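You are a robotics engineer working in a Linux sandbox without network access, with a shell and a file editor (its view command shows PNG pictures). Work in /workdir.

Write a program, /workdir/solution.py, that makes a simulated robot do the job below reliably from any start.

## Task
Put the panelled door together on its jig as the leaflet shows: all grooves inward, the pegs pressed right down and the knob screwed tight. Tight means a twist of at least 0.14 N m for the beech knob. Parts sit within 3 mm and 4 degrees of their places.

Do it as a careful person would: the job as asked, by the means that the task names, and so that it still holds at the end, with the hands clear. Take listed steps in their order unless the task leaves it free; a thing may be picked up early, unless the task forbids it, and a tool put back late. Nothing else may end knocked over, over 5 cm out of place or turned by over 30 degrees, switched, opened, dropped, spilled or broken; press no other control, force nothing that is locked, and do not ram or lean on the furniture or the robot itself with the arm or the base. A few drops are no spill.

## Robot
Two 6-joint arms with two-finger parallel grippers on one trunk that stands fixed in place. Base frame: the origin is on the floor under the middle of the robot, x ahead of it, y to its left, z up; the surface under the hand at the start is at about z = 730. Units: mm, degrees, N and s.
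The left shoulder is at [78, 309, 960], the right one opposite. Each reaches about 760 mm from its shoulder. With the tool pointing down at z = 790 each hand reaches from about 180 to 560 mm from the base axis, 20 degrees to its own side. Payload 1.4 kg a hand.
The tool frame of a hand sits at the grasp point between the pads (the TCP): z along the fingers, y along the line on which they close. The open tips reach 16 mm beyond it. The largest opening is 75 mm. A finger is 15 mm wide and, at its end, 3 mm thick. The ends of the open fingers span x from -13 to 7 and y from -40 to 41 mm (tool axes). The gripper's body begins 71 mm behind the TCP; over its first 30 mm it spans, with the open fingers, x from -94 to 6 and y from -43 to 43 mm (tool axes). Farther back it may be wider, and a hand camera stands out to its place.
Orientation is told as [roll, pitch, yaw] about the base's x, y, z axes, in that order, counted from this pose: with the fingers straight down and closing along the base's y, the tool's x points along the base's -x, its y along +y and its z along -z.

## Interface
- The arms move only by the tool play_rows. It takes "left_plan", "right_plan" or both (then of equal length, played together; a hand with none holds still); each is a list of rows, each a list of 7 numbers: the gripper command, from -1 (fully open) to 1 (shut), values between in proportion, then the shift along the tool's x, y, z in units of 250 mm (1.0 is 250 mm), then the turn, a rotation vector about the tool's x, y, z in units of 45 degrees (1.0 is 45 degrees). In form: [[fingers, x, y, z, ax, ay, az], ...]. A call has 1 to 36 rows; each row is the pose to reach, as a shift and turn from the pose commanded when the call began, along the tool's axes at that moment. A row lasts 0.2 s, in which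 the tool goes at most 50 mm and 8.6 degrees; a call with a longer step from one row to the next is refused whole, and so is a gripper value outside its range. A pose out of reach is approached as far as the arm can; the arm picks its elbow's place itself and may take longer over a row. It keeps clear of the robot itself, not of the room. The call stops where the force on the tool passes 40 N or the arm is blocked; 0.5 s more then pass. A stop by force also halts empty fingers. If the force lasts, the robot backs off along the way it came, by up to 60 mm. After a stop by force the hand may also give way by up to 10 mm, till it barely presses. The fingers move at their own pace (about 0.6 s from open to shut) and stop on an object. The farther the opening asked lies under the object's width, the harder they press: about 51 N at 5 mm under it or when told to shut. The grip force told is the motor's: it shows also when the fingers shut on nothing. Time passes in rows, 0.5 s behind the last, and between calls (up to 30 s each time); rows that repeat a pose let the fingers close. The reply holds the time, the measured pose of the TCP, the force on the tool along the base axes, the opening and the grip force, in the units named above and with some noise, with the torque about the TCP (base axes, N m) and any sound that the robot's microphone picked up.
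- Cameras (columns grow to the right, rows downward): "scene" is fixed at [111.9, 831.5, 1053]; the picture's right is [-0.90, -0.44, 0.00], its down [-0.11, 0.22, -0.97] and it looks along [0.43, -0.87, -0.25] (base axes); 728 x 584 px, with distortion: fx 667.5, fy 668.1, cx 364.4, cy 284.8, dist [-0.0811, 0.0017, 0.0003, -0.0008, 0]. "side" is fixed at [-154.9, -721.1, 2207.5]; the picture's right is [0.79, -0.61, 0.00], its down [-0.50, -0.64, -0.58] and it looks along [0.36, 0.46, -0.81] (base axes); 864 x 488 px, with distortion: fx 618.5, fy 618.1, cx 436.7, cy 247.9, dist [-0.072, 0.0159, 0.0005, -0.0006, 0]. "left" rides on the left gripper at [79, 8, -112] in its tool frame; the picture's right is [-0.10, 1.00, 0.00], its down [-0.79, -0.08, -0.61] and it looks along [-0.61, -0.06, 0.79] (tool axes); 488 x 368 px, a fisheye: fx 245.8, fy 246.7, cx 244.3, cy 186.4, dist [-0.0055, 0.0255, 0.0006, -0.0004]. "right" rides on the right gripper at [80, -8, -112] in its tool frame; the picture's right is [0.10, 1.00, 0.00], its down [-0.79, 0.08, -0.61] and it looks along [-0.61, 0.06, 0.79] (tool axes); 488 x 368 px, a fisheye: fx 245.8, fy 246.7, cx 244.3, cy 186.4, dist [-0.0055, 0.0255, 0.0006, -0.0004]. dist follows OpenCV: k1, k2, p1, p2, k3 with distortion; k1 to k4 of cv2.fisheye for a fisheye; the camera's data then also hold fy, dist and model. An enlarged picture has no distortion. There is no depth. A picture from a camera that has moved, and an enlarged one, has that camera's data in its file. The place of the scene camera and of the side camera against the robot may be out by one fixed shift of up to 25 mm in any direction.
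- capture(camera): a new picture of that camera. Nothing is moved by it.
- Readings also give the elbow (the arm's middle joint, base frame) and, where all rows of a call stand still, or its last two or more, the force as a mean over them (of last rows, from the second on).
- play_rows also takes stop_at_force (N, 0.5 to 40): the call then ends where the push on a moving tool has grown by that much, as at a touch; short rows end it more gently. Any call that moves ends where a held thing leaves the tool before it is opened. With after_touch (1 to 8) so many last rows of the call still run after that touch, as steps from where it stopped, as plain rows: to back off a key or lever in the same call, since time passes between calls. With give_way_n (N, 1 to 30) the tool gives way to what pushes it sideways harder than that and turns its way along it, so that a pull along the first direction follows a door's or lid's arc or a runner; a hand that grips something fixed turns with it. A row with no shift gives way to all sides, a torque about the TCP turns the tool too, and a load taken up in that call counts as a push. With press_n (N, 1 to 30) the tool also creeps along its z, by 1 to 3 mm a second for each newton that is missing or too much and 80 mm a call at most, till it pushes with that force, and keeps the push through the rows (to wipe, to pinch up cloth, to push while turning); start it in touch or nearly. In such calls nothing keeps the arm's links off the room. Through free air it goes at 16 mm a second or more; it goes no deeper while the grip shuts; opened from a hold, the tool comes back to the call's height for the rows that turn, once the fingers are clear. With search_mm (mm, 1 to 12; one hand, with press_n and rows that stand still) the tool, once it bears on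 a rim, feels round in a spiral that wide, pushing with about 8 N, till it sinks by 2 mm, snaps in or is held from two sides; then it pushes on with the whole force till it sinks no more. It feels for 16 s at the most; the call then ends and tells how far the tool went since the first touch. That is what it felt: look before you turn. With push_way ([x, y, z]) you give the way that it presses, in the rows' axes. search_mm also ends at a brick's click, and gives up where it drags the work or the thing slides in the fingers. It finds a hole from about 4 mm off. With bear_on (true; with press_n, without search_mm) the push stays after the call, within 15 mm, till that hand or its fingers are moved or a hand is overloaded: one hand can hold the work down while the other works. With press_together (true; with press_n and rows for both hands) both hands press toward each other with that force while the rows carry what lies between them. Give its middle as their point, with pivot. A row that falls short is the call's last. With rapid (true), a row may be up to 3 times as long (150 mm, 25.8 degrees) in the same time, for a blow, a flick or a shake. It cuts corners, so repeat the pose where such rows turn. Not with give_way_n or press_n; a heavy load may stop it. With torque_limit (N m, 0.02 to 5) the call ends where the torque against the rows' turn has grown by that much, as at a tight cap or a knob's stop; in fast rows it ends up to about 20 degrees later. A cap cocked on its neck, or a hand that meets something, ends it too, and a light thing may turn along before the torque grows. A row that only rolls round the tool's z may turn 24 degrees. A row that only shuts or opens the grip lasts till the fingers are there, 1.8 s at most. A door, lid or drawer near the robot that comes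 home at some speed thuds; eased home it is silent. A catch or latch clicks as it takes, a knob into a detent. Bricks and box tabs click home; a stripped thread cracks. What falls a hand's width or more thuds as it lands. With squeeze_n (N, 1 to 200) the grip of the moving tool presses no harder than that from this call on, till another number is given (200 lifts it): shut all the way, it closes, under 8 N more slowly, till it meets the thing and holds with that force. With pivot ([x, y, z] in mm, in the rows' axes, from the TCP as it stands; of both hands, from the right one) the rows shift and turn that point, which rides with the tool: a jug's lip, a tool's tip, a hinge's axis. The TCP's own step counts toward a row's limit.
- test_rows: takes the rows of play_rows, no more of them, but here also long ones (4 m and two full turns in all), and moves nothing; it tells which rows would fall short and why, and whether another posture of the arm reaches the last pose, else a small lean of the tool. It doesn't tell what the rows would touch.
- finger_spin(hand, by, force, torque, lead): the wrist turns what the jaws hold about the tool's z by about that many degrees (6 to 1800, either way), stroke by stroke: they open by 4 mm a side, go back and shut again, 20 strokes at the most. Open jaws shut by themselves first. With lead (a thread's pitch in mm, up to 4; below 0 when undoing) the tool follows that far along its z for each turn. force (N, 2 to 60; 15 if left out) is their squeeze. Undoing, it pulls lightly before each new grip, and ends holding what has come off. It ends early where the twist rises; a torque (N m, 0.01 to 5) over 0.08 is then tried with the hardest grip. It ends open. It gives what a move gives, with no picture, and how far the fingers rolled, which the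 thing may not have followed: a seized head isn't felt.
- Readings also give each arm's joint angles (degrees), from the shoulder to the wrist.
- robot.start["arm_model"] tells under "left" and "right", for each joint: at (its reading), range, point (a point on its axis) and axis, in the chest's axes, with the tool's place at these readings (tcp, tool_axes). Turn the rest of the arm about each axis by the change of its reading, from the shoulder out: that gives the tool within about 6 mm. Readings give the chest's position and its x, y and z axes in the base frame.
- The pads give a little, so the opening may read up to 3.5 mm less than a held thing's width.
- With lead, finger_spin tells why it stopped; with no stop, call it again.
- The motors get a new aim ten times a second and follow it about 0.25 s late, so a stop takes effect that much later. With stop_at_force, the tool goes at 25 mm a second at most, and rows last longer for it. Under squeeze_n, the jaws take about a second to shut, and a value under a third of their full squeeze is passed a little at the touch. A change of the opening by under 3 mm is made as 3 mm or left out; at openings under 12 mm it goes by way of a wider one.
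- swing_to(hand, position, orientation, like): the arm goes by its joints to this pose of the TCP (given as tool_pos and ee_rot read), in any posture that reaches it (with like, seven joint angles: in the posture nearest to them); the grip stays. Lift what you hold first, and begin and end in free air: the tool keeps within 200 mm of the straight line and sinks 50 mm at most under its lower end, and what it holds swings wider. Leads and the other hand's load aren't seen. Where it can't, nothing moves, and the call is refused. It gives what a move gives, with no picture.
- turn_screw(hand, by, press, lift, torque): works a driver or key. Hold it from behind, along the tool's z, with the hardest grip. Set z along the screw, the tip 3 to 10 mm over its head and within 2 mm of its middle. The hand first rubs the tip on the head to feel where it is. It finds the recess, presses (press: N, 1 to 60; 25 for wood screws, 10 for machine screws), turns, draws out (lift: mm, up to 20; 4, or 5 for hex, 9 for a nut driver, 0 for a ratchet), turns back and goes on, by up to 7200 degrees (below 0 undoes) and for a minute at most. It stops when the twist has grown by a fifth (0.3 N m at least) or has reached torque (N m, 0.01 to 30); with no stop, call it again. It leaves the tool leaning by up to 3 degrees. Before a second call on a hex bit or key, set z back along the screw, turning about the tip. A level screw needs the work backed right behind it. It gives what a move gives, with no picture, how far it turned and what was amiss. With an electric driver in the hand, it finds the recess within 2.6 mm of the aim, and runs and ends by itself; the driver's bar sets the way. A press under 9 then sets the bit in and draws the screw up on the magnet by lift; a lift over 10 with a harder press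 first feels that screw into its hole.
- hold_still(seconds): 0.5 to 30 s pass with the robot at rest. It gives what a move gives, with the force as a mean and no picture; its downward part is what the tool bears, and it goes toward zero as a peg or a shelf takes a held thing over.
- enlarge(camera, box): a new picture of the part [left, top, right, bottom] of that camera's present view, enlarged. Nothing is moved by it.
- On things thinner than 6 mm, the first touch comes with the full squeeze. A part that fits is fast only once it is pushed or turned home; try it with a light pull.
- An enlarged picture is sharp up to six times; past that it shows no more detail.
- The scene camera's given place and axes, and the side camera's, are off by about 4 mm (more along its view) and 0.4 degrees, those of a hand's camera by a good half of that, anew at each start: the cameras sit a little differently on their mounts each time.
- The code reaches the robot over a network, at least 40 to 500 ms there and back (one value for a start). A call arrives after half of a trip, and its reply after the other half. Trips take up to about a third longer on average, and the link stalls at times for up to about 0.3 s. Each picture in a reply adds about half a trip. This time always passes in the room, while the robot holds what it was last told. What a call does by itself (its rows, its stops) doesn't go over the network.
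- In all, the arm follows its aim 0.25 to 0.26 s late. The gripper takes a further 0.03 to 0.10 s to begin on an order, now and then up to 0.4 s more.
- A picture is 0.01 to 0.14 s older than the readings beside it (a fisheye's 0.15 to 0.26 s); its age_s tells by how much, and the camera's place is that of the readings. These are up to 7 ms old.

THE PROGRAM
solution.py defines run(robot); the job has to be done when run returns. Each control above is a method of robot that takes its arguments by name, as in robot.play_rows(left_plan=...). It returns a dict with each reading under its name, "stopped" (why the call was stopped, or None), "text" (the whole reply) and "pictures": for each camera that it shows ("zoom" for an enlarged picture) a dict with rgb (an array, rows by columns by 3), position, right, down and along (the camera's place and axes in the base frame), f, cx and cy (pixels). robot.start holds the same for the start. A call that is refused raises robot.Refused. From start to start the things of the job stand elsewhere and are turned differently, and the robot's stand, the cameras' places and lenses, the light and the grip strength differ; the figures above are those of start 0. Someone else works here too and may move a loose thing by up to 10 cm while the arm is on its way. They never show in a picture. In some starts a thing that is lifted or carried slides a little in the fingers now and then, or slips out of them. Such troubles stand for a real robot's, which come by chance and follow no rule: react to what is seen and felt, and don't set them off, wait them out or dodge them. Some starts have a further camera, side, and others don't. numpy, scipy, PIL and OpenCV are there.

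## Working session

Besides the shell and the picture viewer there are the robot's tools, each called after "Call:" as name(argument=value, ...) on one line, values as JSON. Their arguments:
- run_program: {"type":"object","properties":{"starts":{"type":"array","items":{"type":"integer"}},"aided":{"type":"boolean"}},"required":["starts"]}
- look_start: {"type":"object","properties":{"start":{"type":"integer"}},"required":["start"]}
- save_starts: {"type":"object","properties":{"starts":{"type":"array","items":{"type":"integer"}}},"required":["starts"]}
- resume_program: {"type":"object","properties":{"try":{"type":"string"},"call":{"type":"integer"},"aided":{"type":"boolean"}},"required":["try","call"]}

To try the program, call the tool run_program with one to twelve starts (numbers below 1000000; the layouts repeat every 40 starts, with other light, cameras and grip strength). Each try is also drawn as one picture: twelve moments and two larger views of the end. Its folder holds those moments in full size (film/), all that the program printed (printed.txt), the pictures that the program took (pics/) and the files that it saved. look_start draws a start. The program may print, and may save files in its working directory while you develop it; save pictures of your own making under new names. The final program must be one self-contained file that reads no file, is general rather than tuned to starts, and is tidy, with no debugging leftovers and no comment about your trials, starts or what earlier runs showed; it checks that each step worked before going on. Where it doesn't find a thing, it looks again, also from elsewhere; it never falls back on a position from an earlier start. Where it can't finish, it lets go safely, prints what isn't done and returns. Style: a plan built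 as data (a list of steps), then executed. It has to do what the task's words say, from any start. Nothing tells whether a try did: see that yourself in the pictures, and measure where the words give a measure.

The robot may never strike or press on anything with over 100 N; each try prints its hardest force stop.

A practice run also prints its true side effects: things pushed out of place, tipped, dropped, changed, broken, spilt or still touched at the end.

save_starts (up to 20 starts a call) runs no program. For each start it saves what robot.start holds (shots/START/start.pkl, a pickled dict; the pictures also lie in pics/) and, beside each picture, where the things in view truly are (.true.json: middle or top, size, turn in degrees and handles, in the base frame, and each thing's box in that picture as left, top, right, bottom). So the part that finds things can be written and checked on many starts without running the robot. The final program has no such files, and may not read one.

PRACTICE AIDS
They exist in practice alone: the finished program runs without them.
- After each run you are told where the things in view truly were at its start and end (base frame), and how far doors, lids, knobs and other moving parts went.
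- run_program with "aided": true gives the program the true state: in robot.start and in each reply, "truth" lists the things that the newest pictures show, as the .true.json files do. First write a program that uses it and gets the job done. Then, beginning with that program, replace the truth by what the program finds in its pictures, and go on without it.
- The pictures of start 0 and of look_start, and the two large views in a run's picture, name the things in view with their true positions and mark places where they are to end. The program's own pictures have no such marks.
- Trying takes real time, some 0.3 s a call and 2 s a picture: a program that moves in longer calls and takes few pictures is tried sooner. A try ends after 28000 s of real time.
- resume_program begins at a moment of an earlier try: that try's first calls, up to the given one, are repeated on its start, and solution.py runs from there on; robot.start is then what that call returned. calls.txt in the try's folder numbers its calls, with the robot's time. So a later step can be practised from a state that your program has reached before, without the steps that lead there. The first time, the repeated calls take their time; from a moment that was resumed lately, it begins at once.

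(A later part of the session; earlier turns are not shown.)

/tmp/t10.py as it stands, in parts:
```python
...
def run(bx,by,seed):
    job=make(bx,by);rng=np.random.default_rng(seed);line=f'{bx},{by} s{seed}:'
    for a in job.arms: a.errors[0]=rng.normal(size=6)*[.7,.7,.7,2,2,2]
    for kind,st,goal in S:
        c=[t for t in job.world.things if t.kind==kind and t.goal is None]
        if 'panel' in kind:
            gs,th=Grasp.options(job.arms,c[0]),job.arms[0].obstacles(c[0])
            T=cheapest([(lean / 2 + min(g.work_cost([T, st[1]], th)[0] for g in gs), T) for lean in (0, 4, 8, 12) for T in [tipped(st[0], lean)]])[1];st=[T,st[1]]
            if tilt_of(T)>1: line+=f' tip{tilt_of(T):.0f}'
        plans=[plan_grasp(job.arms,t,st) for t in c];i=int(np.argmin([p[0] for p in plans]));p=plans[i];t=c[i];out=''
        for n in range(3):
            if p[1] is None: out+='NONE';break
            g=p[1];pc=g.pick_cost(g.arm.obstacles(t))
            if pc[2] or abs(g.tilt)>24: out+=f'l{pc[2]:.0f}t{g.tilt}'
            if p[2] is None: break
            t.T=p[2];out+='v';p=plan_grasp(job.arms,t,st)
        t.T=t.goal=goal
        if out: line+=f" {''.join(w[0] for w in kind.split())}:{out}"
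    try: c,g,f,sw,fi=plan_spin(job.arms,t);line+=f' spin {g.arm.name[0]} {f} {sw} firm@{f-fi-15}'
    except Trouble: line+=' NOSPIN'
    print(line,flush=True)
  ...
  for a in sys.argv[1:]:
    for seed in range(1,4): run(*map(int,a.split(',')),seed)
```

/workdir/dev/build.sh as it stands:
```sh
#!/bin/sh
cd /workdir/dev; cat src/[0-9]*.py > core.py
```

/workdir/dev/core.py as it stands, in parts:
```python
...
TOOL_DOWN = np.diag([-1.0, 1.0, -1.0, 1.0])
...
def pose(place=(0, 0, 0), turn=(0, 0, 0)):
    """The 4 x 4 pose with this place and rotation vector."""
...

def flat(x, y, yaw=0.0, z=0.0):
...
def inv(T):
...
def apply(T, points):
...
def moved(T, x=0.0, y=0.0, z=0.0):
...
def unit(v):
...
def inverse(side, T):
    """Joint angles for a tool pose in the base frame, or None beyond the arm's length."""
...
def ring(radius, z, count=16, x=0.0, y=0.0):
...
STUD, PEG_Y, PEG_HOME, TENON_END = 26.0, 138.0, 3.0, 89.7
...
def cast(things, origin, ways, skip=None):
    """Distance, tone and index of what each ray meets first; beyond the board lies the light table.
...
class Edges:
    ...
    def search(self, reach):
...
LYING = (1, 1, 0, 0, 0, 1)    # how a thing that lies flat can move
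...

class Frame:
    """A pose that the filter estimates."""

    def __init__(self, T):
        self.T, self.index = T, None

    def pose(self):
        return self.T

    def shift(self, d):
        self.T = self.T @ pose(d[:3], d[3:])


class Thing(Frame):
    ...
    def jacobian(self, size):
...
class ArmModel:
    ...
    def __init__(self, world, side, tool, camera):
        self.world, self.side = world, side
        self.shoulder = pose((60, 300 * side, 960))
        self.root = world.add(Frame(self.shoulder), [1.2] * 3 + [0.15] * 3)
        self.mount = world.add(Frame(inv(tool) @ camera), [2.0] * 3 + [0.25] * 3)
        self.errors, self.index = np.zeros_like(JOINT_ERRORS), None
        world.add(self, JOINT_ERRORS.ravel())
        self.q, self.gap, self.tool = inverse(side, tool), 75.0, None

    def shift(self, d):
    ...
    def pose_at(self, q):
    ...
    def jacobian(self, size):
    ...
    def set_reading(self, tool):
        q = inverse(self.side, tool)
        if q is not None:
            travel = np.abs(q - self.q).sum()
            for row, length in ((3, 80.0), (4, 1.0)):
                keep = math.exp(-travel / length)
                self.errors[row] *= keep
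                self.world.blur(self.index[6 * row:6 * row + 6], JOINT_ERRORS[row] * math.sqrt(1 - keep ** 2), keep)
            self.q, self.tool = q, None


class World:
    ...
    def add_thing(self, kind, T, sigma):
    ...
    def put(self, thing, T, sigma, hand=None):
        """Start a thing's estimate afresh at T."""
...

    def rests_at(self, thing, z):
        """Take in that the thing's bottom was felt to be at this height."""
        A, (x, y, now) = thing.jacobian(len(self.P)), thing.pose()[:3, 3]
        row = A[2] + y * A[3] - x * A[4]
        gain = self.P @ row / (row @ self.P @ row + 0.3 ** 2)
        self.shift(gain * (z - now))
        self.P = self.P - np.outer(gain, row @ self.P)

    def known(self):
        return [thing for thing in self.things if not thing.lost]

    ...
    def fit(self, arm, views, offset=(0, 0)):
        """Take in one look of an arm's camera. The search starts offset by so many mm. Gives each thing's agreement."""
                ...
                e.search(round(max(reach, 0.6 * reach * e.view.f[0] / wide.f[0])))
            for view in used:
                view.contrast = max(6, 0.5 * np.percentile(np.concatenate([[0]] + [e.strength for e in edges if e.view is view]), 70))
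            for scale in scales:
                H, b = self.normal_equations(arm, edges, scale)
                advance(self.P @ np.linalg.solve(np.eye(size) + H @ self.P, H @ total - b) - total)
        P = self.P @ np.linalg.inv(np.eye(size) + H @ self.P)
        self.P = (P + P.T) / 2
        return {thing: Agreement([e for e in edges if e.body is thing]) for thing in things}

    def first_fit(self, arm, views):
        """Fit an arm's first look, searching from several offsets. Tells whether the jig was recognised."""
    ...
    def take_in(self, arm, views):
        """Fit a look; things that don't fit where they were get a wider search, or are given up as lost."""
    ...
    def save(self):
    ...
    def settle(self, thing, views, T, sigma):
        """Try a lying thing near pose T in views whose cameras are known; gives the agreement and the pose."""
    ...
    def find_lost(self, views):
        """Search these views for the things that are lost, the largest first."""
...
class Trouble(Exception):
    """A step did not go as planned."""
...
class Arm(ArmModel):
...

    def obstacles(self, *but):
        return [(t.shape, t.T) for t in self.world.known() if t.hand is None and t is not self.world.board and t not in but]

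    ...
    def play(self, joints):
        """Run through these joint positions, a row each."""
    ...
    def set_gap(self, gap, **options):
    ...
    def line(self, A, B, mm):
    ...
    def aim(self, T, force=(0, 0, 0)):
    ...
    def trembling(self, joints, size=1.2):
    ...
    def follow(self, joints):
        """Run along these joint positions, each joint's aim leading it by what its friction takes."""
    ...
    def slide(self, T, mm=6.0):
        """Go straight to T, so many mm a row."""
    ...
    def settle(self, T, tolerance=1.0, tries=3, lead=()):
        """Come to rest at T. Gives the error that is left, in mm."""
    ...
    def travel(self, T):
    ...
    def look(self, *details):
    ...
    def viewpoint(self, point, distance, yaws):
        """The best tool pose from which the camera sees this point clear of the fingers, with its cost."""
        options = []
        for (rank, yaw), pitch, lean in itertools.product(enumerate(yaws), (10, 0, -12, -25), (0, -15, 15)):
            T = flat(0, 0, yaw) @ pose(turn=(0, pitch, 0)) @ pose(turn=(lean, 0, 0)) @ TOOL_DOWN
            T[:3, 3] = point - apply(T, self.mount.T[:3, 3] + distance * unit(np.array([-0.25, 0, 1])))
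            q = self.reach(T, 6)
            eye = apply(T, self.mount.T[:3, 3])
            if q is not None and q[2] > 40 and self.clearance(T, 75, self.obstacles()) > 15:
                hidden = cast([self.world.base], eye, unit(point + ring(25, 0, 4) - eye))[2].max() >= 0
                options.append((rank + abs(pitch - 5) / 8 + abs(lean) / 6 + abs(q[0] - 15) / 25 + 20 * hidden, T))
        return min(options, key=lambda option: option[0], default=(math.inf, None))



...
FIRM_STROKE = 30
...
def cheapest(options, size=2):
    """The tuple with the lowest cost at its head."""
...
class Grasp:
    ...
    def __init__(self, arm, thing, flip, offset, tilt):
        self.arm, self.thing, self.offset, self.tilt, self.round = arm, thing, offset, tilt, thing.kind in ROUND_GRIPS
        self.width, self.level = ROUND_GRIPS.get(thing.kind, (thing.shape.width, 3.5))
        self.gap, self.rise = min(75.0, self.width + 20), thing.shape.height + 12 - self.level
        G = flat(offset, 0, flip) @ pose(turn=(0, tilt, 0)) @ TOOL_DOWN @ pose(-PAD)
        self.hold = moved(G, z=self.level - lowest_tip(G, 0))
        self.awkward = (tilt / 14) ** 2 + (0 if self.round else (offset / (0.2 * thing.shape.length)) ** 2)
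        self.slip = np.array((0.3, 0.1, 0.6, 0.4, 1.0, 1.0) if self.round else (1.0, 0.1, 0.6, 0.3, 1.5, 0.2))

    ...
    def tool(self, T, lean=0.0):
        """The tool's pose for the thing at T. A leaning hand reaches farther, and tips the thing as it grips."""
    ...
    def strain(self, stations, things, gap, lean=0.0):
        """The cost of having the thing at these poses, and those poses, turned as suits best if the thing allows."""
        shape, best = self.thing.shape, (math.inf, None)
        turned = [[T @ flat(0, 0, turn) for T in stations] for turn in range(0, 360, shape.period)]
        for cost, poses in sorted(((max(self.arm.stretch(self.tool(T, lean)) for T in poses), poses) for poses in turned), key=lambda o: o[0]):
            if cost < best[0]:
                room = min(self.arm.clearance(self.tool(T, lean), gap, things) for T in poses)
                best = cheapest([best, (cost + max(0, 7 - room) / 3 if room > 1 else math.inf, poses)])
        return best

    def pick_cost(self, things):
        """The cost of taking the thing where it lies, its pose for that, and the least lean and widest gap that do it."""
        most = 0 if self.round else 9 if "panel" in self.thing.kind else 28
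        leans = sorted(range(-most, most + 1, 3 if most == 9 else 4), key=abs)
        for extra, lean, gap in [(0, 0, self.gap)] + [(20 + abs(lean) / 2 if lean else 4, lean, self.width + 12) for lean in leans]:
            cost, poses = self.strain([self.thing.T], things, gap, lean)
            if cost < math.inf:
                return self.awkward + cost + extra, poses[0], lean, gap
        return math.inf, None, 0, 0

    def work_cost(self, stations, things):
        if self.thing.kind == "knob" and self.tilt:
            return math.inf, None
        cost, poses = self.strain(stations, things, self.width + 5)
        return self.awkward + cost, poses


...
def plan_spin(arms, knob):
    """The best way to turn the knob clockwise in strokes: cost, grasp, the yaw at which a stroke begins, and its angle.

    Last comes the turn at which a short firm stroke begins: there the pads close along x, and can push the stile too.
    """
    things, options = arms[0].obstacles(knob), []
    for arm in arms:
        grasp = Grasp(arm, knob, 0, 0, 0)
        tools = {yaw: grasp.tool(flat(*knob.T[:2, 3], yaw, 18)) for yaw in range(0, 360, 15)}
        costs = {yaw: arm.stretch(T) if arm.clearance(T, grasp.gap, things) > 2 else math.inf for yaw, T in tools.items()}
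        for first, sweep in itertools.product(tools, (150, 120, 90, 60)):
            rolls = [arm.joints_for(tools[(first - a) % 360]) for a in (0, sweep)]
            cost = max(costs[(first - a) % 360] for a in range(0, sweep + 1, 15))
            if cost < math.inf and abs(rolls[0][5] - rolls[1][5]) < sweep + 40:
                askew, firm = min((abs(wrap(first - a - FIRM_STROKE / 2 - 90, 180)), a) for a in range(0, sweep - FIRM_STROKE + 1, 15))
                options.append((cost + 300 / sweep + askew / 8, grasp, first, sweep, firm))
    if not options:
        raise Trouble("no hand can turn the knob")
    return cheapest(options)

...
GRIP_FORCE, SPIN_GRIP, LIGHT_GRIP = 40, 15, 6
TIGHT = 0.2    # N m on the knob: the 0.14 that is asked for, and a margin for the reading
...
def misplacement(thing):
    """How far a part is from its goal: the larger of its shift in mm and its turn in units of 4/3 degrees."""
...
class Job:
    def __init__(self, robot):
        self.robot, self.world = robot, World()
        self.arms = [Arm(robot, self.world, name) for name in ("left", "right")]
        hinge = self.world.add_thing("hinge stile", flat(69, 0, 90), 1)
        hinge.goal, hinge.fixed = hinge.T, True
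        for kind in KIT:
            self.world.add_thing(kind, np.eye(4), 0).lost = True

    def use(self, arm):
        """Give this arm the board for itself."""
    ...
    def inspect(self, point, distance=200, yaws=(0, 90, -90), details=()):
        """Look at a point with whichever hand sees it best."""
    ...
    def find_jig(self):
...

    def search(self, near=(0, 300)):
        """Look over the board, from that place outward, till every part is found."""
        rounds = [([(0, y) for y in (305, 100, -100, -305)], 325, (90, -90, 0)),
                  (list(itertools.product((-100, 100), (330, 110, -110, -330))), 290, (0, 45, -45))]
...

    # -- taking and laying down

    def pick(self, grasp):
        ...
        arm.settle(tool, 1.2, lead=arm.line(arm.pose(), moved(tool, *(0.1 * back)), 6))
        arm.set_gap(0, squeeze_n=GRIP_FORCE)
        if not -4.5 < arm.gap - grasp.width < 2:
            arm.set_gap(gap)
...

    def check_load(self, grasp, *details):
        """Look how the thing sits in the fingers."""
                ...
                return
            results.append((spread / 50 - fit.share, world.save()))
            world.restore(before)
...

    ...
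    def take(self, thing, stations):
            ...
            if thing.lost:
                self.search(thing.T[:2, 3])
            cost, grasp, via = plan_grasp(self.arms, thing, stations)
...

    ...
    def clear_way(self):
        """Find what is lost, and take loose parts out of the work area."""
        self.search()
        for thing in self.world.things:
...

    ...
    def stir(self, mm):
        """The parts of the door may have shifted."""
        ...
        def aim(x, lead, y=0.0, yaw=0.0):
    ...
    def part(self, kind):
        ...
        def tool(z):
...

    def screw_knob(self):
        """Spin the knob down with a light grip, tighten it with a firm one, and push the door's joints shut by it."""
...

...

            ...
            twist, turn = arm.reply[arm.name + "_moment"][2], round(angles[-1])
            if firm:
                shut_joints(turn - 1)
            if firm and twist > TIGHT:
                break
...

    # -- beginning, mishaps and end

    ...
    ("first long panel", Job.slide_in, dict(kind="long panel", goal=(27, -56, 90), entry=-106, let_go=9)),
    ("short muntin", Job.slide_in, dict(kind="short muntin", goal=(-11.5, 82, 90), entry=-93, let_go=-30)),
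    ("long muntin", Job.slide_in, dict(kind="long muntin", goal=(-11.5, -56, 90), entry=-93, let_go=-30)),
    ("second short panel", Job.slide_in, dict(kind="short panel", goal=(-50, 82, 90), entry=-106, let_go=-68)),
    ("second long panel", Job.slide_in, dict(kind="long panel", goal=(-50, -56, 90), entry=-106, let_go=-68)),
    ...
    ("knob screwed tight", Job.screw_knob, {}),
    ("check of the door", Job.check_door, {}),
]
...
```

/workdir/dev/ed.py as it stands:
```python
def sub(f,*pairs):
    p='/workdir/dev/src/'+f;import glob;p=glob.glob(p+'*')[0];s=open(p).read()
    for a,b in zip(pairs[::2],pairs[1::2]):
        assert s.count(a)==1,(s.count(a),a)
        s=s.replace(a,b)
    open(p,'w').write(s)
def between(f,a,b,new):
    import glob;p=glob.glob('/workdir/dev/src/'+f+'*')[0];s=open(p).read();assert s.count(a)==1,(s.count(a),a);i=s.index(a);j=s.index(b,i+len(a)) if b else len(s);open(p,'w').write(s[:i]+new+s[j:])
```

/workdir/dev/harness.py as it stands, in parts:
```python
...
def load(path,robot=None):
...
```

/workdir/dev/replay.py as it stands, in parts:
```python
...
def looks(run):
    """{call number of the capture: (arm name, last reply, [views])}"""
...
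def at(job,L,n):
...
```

```bash
cd /workdir; OMP_NUM_THREADS=1 python3 - <<'E'
import sys;sys.path.insert(0,'/workdir/dev')
from harness import *
np.set_printoptions(precision=0)
for f,b in (('040_start43/snap_680',(385,-45)),('040_start85/snap_392',(335,-45)),('040_start61/snap_221',(335,105)),('038_start45/snap_488',(335,-45)),('038_start42/snap_715',(485,105)),('031_start8/snap_684',(435,55)),('040_start64/snap_46',(485,-45))):
    j=load(f'/workdir/runs/{f}.pkl');B=flat(*b,0,750)
    for a in j.arms:
        out=[]
        for x,y,z,yaw in ((220,250,770,90),(220,0,770,-90),(400,100,770,0),(520,300,770,0),(300,400,1000,0)):
            T=flat(x,y*a.side,yaw*a.side,z)@TOOL_DOWN;q=inverse(a.side,T);out.append((B@a.pose_at(q))[:3,3]-T[:3,3])
        print(f[4:11],a.name[0],*out,a.errors[0].round(1).tolist())
    print('   base err',inv(j.world.base.T)[:3,3]-B[:3,3],'sigma',np.sqrt(np.diag(j.world.P)[:3]))
E
```

```text
start43 l [ 3. -0.  3.] [-8. -6. -4.] [-2. -3. -2.] [-1.  1. -2.] [-1.  3. -0.] [-0.0, 0.5, -0.3, -2.3, -1.5, 1.1]
start43 r [ 4. -1.  1.] [-4.  4. -4.] [-0.  2. -1.] [-0. -1. -1.] [-1. -2. -0.] [-0.6, 0.4, 0.1, -1.9, -0.7, 1.9]
   base err [ 9. -3.  0.] sigma [1. 1. 1.]
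start85 l [ 1. -2.  4.] [ -9. -10.  -3.] [-3. -5. -0.] [-1.  1. -1.] [-2.  4.  1.] [0.5, 0.1, -0.1, -3.1, -1.8, -0.8]
start85 r [1. 0. 0.] [-3. -0. -5.] [-1. -0. -3.] [-1. -1. -3.] [-0. -1. -2.] [-1.3, 0.5, 0.3, -1.3, -1.2, 0.9]
   base err [ 9. -5.  1.] sigma [1. 1. 1.]
start61 l [-1. -3.  2.] [ 3. 14. -4.] [-1.  7. -0.] [-0.  2. -1.] [ 2. -4. -1.] [-0.3, 0.5, 0.6, 1.6, -3.7, -2.1]
start61 r [ 4.  1. -0.] [  8. -17.  -3.] [  0. -10.  -3.] [-5. -3. -5.] [ 0.  6. -1.] [-1.4, 0.7, -0.3, 4.2, -1.9, 1.1]
   base err [-11.  -4.   2.] sigma [1. 1. 1.]
start45 l [ 1. -2.  4.] [ -9. -10.  -3.] [-2. -4. -1.] [-0.  2. -1.] [-0.  5. -1.] [0.4, 0.2, 0.2, -3.5, -1.8, -0.8]
start45 r [3. 0. 1.] [-2.  0. -6.] [ 0. -0. -3.] [-0. -2. -4.] [ 1. -2. -2.] [-1.2, 0.8, 0.1, -1.3, -1.2, 0.8]
   base err [ 9. -4. -0.] sigma [1. 1. 1.]
start42 l [ 4. -0. -0.] [ 3. 16. -4.] [ 1.  7. -1.] [-1.  2. -1.] [ 1. -6. -1.] [-1.5, 0.5, -0.0, 2.9, -2.8, 3.7]
start42 r [ 1. -4. -0.] [  9. -10.  -1.] [ 2. -8. -0.] [-3. -3.  0.] [-2. -0.  5.] [0.6, 1.5, -2.1, 3.9, 0.9, -0.8]
   base err [-10.   2.   2.] sigma [1. 1. 1.]
start8/ l [ 0. -2. -0.] [ 5. 11. -3.] [ 1.  6. -1.] [-1.  1. -1.] [ 0. -4. -0.] [-1.5, 0.4, 0.1, 2.0, -1.6, -0.4]
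start8/ r [-2. -1. -1.] [ 0. -0. -3.] [-2. -1. -3.] [-2.  0. -3.] [-1. -1. -1.] [1.3, 0.4, -0.0, -0.3, 1.0, -1.7]
   base err [-4.  6.  1.] sigma [1. 1. 1.]
start64 l [3. 2. 0.] [ 2. 10. -3.] [ 1.  5. -2.] [-1.  2. -2.] [-0. -2. -1.] [-0.9, 0.1, 0.7, 0.5, -0.8, 3.9]
start64 r [1. 3. 2.] [3. 0. 1.] [ 2. -1.  1.] [-0. -2.  1.] [-1.  1.  1.] [-0.5, 0.1, -0.3, 0.6, -1.1, -0.7]
   base err [-3.  1. -0.] sigma [2. 2. 2.]
```

```bash
cd /workdir; cat > /tmp/e3.py <<'E'
import sys;sys.path.insert(0,'/workdir/dev')
from ed import *
sub('4','''Frame(self.shoulder), [1.2] * 3 + [0.15] * 3)''','''Frame(self.shoulder), [8] * 3 + [0.15] * 3)''',
'''        self.q, self.gap, self.tool = inverse(side, tool), 75.0, None
''','''        self.q, self.gap, self.tool = inverse(side, moved(TOOL_DOWN, 400, 300 * side, 850)), 75.0, None
        rows = point_rows(self.jacobian(len(world.P)), self.pose()[:3, 3])
        rows[:, world.base.index] = 0
        world.measure(rows, np.zeros(3), 2.5)    # mid-reach the fingertips are near their readings, whatever the angles' errors
        self.q, self.tool = inverse(side, tool), None
''',
'''class Frame:''','''def point_rows(twists, point):
    """How a point moves with each of these twists about the origin."""
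    return twists[:3] + np.cross(twists[3:].T, point).T


class Frame:''')
between('4','''    def rests_at(self, thing, z):''','''    def known(self):''','''    def measure(self, rows, misses, sigma):
        gain = self.P @ rows.T @ np.linalg.inv(rows @ self.P @ rows.T + sigma ** 2 * np.eye(len(rows)))
        self.shift(gain @ misses)
        self.P = self.P - gain @ rows @ self.P

    def rests_at(self, thing, z):
        """Take in that the thing's bottom was felt to be at this height."""
        place = thing.pose()[:3, 3]
        self.measure(point_rows(thing.jacobian(len(self.P)), place)[2:], [z - place[2]], 0.3)

''')
sub('4','''for thing in things}

    def first_fit''','''for thing in self.things}

    def first_fit''')
sub('6','''                best = cheapest([best, (cost + max(0, 7 - room) / 3 if room > 1 else math.inf, poses)])''',
'''                cost += 6 * any(self.arm.hidden(self.tool(T, lean), T[:3, 3]) for T in poses)
                best = cheapest([best, (cost + max(0, 7 - room) / 3 if room > 1 else math.inf, poses)])''')
between('6','''    def pick_cost(self, things):''','''    def work_cost(''','''    def pick_cost(self, things):
        """The cost of taking the thing where it lies, its pose for that, and the hand's lean and gap."""
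        for ways in ([(0, 0, self.gap)], [(4, 0, self.width + 12)], [(20 + abs(lean) / 2, lean, self.width + 12) for lean in self.leans]):
            best = cheapest([(self.awkward + extra + cost, poses[0], lean, gap) for extra, lean, gap in ways
                             for cost, poses in [self.strain([self.thing.T], things, gap, lean)] if poses], 4)
            if best[0] < math.inf:
                break
        return best

''')
sub('6','''        self.slip = np.array(''','''        leans = () if self.round else (3, 6, 9) if "panel" in thing.kind else (4, 8, 12, 20, 24)
        self.leans = [sign * lean for lean in leans for sign in (1, -1)]
        self.slip = np.array(''')
sub('5','''    def obstacles(self, *but):''','''    def hidden(self, T, point):
        """Whether, with the tool at T, the pedestal stands between the camera and this point's surroundings."""
        eye = apply(T, self.mount.T[:3, 3])
        return cast([self.world.base], eye, unit(point + ring(25, 0, 4) - eye))[2].max() >= 0

    def obstacles(self, *but):''',
'''            eye = apply(T, self.mount.T[:3, 3])
            if q is not None''','''            if q is not None''',
'''                hidden = cast([self.world.base], eye, unit(point + ring(25, 0, 4) - eye))[2].max() >= 0
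''','','''20 * hidden, T))''','''20 * self.hidden(T, point), T))''')
sub('7','''        arm.set_gap(0, squeeze_n=GRIP_FORCE)
''','''        if abs(lean) > 12:
            self.drag_out(grasp, tool, back)
            return False
        arm.set_gap(0, squeeze_n=GRIP_FORCE)
''','''    def check_load(self, grasp, *details):''','''    def drag_out(self, grasp, tool, back):
        """A hand that has to lean steeply can't grip, but its upper finger can draw the thing to where it can."""
        arm, thing, way = grasp.arm, grasp.thing, unit(back[:2])
        arm.set_gap(grasp.width + 7)
        arm.play(arm.trembling(arm.line(moved(tool, z=-3), moved(tool, *(30 * way), -3), 2.5)))
        arm.slide(moved(tool, *(26 * way), -1), 2)
        arm.slide(moved(arm.pose(), *back))
        self.world.put(thing, moved(thing.T, *(28 * way)), np.multiply(4, LYING))
        arm.look()

    def check_load(self, grasp, *details):''',
'''            results.append((spread / 50 - fit.share, world.save()))''','''            results.append((spread / 50 - max(fit.share, 0.6), world.save()))''',
'''            self.world.add_thing(kind, np.eye(4), 0).lost = True''','''            self.world.add_thing(kind, flat(0, 300), 0).lost = True''',
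'''                self.search(thing.T[:2, 3])''','''                self.search()''')
between('7','''    def search(self, near''','''    # -- taking and laying down''','''    def search(self):
        """Look over the board till every part is found, beginning where a lost one was last."""
        rounds = [([(0, y) for y in (305, 100, -100, -305)], 325, (90, -90, 0)),
                  (list(itertools.product((-100, 100), (330, 110, -110, -330))), 290, (0, 45, -45))]
        views = []
        for spots, distance, yaws in rounds:
            while spots and (lost := [thing for thing in self.world.things if thing.lost]):
                spots.sort(key=lambda spot: math.dist(spot, lost[0].T[:2, 3]))
                arm, _ = self.inspect((*spots.pop(0), 10), distance, yaws)
                views += arm.views
                self.world.find_lost(views[-2:])
        missing = [thing.kind for thing in self.world.things if thing.lost]
        if missing:
            raise Trouble("not found: " + ", ".join(missing))

''')
between('7','''    def screw_knob(self):''','''    # -- beginning, mishaps and end''','''    def on_knob(self, grasp, yaw):
        """The tool's pose around the knob on its stud."""
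        return grasp.tool(flat(*apply(self.part("knob stile").T, (STUD, 0, 0))[:2], yaw, grasp.thing.T[2, 3]))

    def grip_knob(self, grasp, yaw, force, tolerance):
        """Look, come round the knob with open fingers, and shut them."""
        arm = grasp.arm
        self.stir(0.7)
        arm.look()
        T = self.on_knob(grasp, yaw)
        if np.abs(arm.pose() - T)[:3, 3].max() > tolerance:
            arm.settle(T, tolerance, lead=arm.line(arm.pose(), moved(T, z=1), 6))
        arm.set_gap(0, squeeze_n=force)
        if abs(arm.gap - grasp.width + 1) > 3:
            raise Trouble("the knob is not on its stud")

    def screw_knob(self):
        """Spin the knob down in strokes with a light grip, which slips when it seats; then tighten it with a firm one."""
        knob = self.part("knob")
        _, grasp, first, sweep, firm_from = plan_spin(self.arms, knob)
        arm, squeeze, yaws = self.use(grasp.arm), SPIN_GRIP, [first]
        arm.set_gap(grasp.gap)
        arm.travel(moved(self.on_knob(grasp, first), z=grasp.rise))
        for _ in range(3600 // sweep):
            firm, last = squeeze > SPIN_GRIP, yaws[-1]
            yaws = np.linspace(firm_from, firm_from - FIRM_STROKE, 10) if firm else np.linspace(first, first - sweep, 2 + sweep // 8)
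            if last != yaws[0]:
                arm.follow([arm.aim(self.on_knob(grasp, yaw)) for yaw in np.linspace(last, yaws[0], 2 + int(abs(last - yaws[0])) // 8)[1:]])
            self.grip_knob(grasp, yaws[0], squeeze, 2 if firm else 3.5)
            arm.follow([arm.aim(self.on_knob(grasp, yaw), (firm * min(k + 1, 4), 0, -1.5)) for k, yaw in enumerate(yaws[1:])])
            twist = arm.reply[arm.name + "_moment"][2]
            arm.follow([arm.aim(self.on_knob(grasp, yaws[-1] + firm))] * 2 * firm + [arm.aim(self.on_knob(grasp, yaws[-1]))])
            arm.set_gap(grasp.gap)
            if firm and twist > TIGHT:
                print(f"The knob is tight at {twist:.2f} N m.")
                arm.slide(moved(arm.pose(), z=grasp.rise), 4)
                return
            knob.T = moved(knob.T, z=-min((yaws[0] - yaws[-1]) / 360, knob.T[2, 3] - 20))
            squeeze = min(max(squeeze + 7, 23), 46) if twist > 0.065 else SPIN_GRIP
        raise Trouble("the knob does not get tight")

    def square_door(self):
        """The twist may have racked the frame within the play of its pegs: push it shut and square by the knob."""
        stile = self.part("knob stile")
        _, grasp, _, _, yaw = plan_spin(self.arms, self.part("knob"))
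        arm, yaw = self.use(grasp.arm), yaw - FIRM_STROKE / 2
        arm.set_gap(grasp.gap)
        arm.travel(moved(self.on_knob(grasp, yaw), z=grasp.rise))
        for effort in (1, 1.5, 2, None):
            self.stir(1)
            arm.look()
            if misplacement(stile) < 1.2 or effort is None:
                break
            self.grip_knob(grasp, yaw, 25, 1.5)
            T, aside = self.on_knob(grasp, yaw), -effort * np.clip(stile.T[1, 3], -1.5, 1.5)
            shares = np.r_[np.linspace(0.2, 1, 5), np.ones(12), np.linspace(1, 0, 6)]
            arm.play(arm.trembling([arm.aim(T, np.multiply(share, (5 + 2 * effort, aside + (-1) ** (k // 2), 0))) for k, share in enumerate(shares)]))
            arm.set_gap(grasp.gap)
            arm.slide(moved(arm.pose(), z=grasp.rise), 4)
        if misplacement(stile) > 2.5:
            raise Trouble("the door is not square")

''')
sub('7','''            arm.follow([arm.aim(self.on_knob(grasp, yaws[-1] + firm))] * 2 * firm + [arm.aim(self.on_knob(grasp, yaws[-1]))])
''','''            if firm:
                arm.follow([arm.aim(self.on_knob(grasp, yaws[-1]), (push, 0, 0)) for push in (3, 2, 1, 0)])
''')
sub('6','''options.append((cost + 300 / sweep + askew / 8, grasp, first, sweep, firm))''','''options.append((cost + 300 / sweep + askew / 8, grasp, first, sweep, first - firm))''',
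'Last comes the turn at which','Last comes the yaw at which')
sub('8','''    ("short muntin", Job.slide_in, dict(kind="short muntin", goal=(-11.5, 82, 90), entry=-93, let_go=-30)),
''','','''    ("second short panel"''','''    ("short muntin", Job.slide_in, dict(kind="short muntin", goal=(-11.5, 82, 90), entry=-93, let_go=-30)),
    ("second short panel"''','''    ("check of the door"''','''    ("squaring the door", Job.square_door, {}),
    ("check of the door"''')
E
python3 /tmp/e3.py && sh dev/build.sh; sed -i 's/firm@{f-fi-15}/firm@{fi-15}/' /tmp/t10.py; sed -i 's/a.errors\[0\]=rng.normal(size=6)\*\[.7,.7,.7,2,2,2\]/a.errors[0]=rng.normal(size=6)*[.7,.7,.7,2,2,2];q=inverse(a.side,moved(TOOL_DOWN,400,300*a.side,850));a.root.T=moved(a.root.T,*(forward(a.side,q)-forward(a.side,q+a.errors[0]))[:3,3])/; s/range(1,4): run/range(1,3): run/' /tmp/t10.py
cat > /tmp/t11.py <<'E'
import sys;sys.path.insert(0,'/workdir/dev')
from replay import *
import core
for run,b in (('040_start85',(335,-45)),('040_start61',(335,105)),('040_start43',(385,-45)),('038_start42',(485,105))):
    class R: start={'pictures':{}}
    L=looks(run);log=pickle.load(open(f'/workdir/runs/{run}/log.pkl','rb'))
    job=load(f'/workdir/runs/{run}/snap_0.pkl')
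    R.start=dict(job.arms[0].reply);R.start['pictures']={}
    for f in glob.glob(f'/workdir/runs/{run}/pics/000_*.json'):
        if 'true' in f: continue
        j=json.load(open(f));j['rgb']=np.array(Image.open(f[:-5]+'.png').convert('RGB'));R.start['pictures'][os.path.basename(f)[4:-5]]=j
    log0=log[0][3]
    for a in ('left','right'):
        P=R.start['pictures'][a]
    job=Job(R);t=time.time();job.find_jig();out=[inv(job.world.base.T)[:3,3]-(*b,750)]
    for n in sorted(L)[:4]:
        arm=at(job,L,n);T=arm.pose();job.world.take_in(arm,arm.views);job.world.find_lost(arm.views);out.append(inv(job.world.base.T)[:3,3]-(*b,750))
    print(run,*np.round(out,1),[t.kind for t in job.world.things if t.lost])
E
export OMP_NUM_THREADS=1; python3 /tmp/t10.py 335,-45 335,105 485,-45 > /tmp/o1 & python3 /tmp/t11.py; wait; cat /tmp/o1
```

```text
040_start85 [ 0.  -0.2 -1. ] [-0.2 -0.5 -1.2] [-0.1 -0.4 -0.5] [ 0.  -0.2 -0.3] [-0.4 -0.3 -0.3] ['knob stile']
040_start61 [0.8 1.  1.4] [1.2 2.  1.3] [1.5 1.5 1.2] [1.3 0.9 0.7] [1.4 0.7 0.6] ['knob stile']
040_start43 [ 4.3 -1.4  1. ] [-0.9  0.1  0.8] [-0.8  0.3  0.6] [0.2 0.5 1.2] [0.5 0.5 1.1] []
038_start42 [ 3.2  4.8 -1.2] [ 0.6  2.5 -2.5] [ 0.9  2.5 -1.1] [ 0.8  2.6 -0.9] [ 0.2  2.8 -1.4] ['knob stile']
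335,-45 s1: er:v er:v sp:v sm:l-20t0v sp:v spin r 90 120 firm@75
335,-45 s2: er:v er:v sm:l-20t0v spin l 60 150 firm@-75
335,105 s1: er:v sm:l20t0v lp:v spin l 60 150 firm@-75
335,105 s2: er:v sm:l20t0v spin l 60 150 firm@-75
485,-45 s1: er:v er:v lp:l-6t0v ks:l0t-40 p:l0t-40 spin r 120 150 firm@90
485,-45 s2: er:v er:v lm:v lp:l-9t0v ks:l0t-40v p:l0t-40 spin r 120 150 firm@90
```

```bash
cd /workdir; ls; ls runs | tail; cat solution.py; wc -l dev/src/*.py dev/core.py; cat dev/harness.py
```

```text
dev
pics
runs
shots
solution.py
start0
035_start8
036_start8
037_start8
038_start42
038_start45
039_start45
040_start43
040_start61
040_start64
040_start85
import sys;sys.path.insert(0,'/workdir/dev')
from harness import *
def run(robot):
    steps(robot,tries=3)
   131 dev/src/1_geometry.py
   109 dev/src/2_shapes.py
   292 dev/src/3_vision.py
   362 dev/src/4_filter.py
   300 dev/src/5_arm.py
   147 dev/src/6_grasp.py
   536 dev/src/7_job.py
    39 dev/src/8_plan.py
  1916 dev/core.py
  3832 total
"""Development wrapper: logs calls, saves overlays and snapshots for resume_program."""
import os,sys,time,pickle,copy
os.environ.setdefault('OMP_NUM_THREADS','1')
import numpy as np
import core,dbg
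from core import *
np.set_printoptions(precision=2,suppress=True,linewidth=200)
class Tap:
    def __init__(s,robot): s.r=robot;s.start=robot.start;s.Refused=robot.Refused;s.n=0;s.t=0;s.log=[];s.truth=robot.start.get('truth')
    def __getattr__(s,k):
        f=getattr(s.r,k)
        def g(**kw):
            s.n+=1;r=f(**kw);s.t=r.get('time',s.t)
            if r.get('truth'): s.truth=r['truth']
            s.log.append((s.n,k,kw,{a:b for a,b in r.items() if a!='pictures'}))
            if 'out of reach' in r.get('text',''): say('  !!',[l for l in r['text'].split('\n') if 'out of reach' in l][0][:170])
            if r.get('stopped') or r.get('heard'): (note if r.get('heard')=='snap' else say)('  !!',k,r.get('stopped'),r.get('heard'))
            return r
        return g
TAP=None
def say(*a): print(f'[{TAP.n} {TAP.t:.0f}s]',*a,flush=True)
def ab(k): return ''.join(w[0] for w in k.split())
def fmt(T): return '(%.1f %.1f %.1f|%.1f %.1f %.1f)'%(*T[:3,3],*turn_of(T@flat(0,0,-yaw_of(T)))[:2],yaw_of(T))
def dump(job,name):
    objs=[job]+job.arms;keep=[o.robot for o in objs];rep=[(a.reply,getattr(a,'views',None)) for a in job.arms];ed=job.world.__dict__.pop('edges',None)
    for o in objs: o.robot=None
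    for a in job.arms: a.reply={k:v for k,v in a.reply.items() if k!='pictures'};a.views=None
    sh={t:t.shape for t in job.world.things}
    for t in sh: t.shape=None
    pickle.dump(job,open(name,'wb'))
    for t in sh: t.shape=sh[t]
    for o,k in zip(objs,keep): o.robot=k
    for a,(r,v) in zip(job.arms,rep): a.reply,a.views=r,v
    job.world.edges=ed
def snap(job,tag=''):
    dump(job,f'snap_{TAP.n}.pkl');say('SNAP',tag)
def load(path,robot=None):
    job=pickle.load(open(path,'rb'))
    for o in [job]+job.arms: o.robot=robot
    for t in job.world.things: t.shape=SHAPES[t.kind]
    class R: start=pickle.load(open('/workdir/shots/0/start.pkl','rb'))
    fresh=Job(R)
    for o,f in zip([job,job.world]+job.arms+job.world.things,[fresh,fresh.world]+fresh.arms+[fresh.world.jig]*30):
        for k,v in vars(f).items(): vars(o).setdefault(k,v)
    return job
VERBOSE=0;OVERLAY=True;LINES=[]
def note(*a):
    LINES.append(f'[{TAP.n} {TAP.t:.0f}s] '+' '.join(map(str,a)))
    if VERBOSE: print(LINES[-1],flush=True)
def say(*a):
    LINES.append(f'[{TAP.n} {TAP.t:.0f}s] '+' '.join(map(str,a)));print(LINES[-1],flush=True)
_ne=core.World.normal_equations
def ne(W,arm,edges,scale): W.edges=edges;return _ne(W,arm,edges,scale)
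core.World.normal_equations=ne
_take=core.World.take_in
def take_in(W,arm,views):
    T0=arm.pose();f=_take(W,arm,views);D=arm.pose()[:3,3]-T0[:3,3]
    if TAP is None: return f
    bad=' '.join(f'{ab(k.kind)}:{v.count}/{v.share:.2f}/{v.worst:.1f}' for k,v in f.items() if (v.count>15 and (v.share<.8 or v.worst<.6) or k is arm.load or k is FOCUS[0]) and k.kind!='board')
    t=arm.load or FOCUS[0]
    note(' look',arm.name[0],fmt(arm.pose()@TOOL_DOWN),'corr',D.round(1),bad,(('L' if arm.load else 'F')+fmt(t.pose())) if t else '',np.array(arm.reply[arm.name+'_ft_force']),arm.gap)
    if OVERLAY: dbg.save(dbg.overlay(W,arm,views,1.3),f'look_{TAP.n:04d}.jpg')
    return f
core.World.take_in=take_in
FOCUS=[None]
def trace(name,show):
    f=getattr(core.Job,name)
    def g(self,*a,**k):
        note('>',name,show(*a,**k));r=f(self,*a,**k)
        if isinstance(r,bool): note('<',name,r)
        return r
    setattr(core.Job,name,g)
def _g(g,*a,**k): FOCUS[0]=g.thing;return f'{g.thing.kind} {g.arm.name} off{g.offset:.0f} tilt{g.tilt}'
for n in ('pick','put_down','feed','release'): trace(n,_g)
_tap=core.Arm.tap
def _tp(a,hi,lo):
    _tap(a,hi,lo);L=a.load.T if a.load else np.eye(4);note('  tap aim',(lo@L)[:3,3].round(1),'got',(a.pose()@L)[:3,3].round(1),a.reply[a.name+'_ft_force'])
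core.Arm.tap=_tp
trace('nudge',lambda t,*a,**k:t.kind)
_att=core.Job.attempt
def attempt(job,name,step,args):
    k=[p[0] for p in PLAN].index(name);dump(job,f'snap_{TAP.n}.pkl');n0=TAP.n;t0=TAP.t
    note('=====',k,name)
    _att(job,name,step,args)
    note('DONE',k,name,f'(from {n0})',fmt(FOCUS[0].pose()) if FOCUS[0] else '');SUM.append(f'{k}@{n0}');flush()
core.Job.attempt=attempt
SUM=[]
core.print=lambda *a: say(*a)
def steps(robot,run=None,n=0,first=0,last=99,tries=None):
    """Run PLAN[first:last], from the start or from a snapshot."""
    r=tap(robot,n)
    if tries: core.TRIES=tries
    try:
        job=load(f'/workdir/runs/{run}/snap_{n}.pkl',r) if run else Job(r)
        for p in PLAN[first:last]: job.attempt(*p)
        snap(job)
        if last>=len(PLAN): job.finish()
    except (Trouble,robot.Refused) as e: say('TROUBLE',e);snap(job)
    finally: finish()
def flush():
    pickle.dump(TAP.log,open('log.pkl','wb'));open('trace.txt','w').write('\n'.join(LINES)+'\n')
def tap(robot,n=0):
    global TAP
    TAP=Tap(robot);TAP.n=n;return TAP
T0=time.time()
def finish():
    print('real %.0f s'%(time.time()-T0),' '.join(SUM));flush()
def things(job):
    for t in job.world.things[2:]: print('  ',t.kind,'LOST' if t.lost else fmt(t.pose()))
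```

```bash
cd /workdir; sh dev/build.sh; python3 -c "import sys;sys.path.insert(0,'dev');import harness;print('ok')"; df -h /workdir | tail -1; du -sh runs
```

```text
ok
/dev/vda        252G  2.6G   79G   4% /
797M	runs
```

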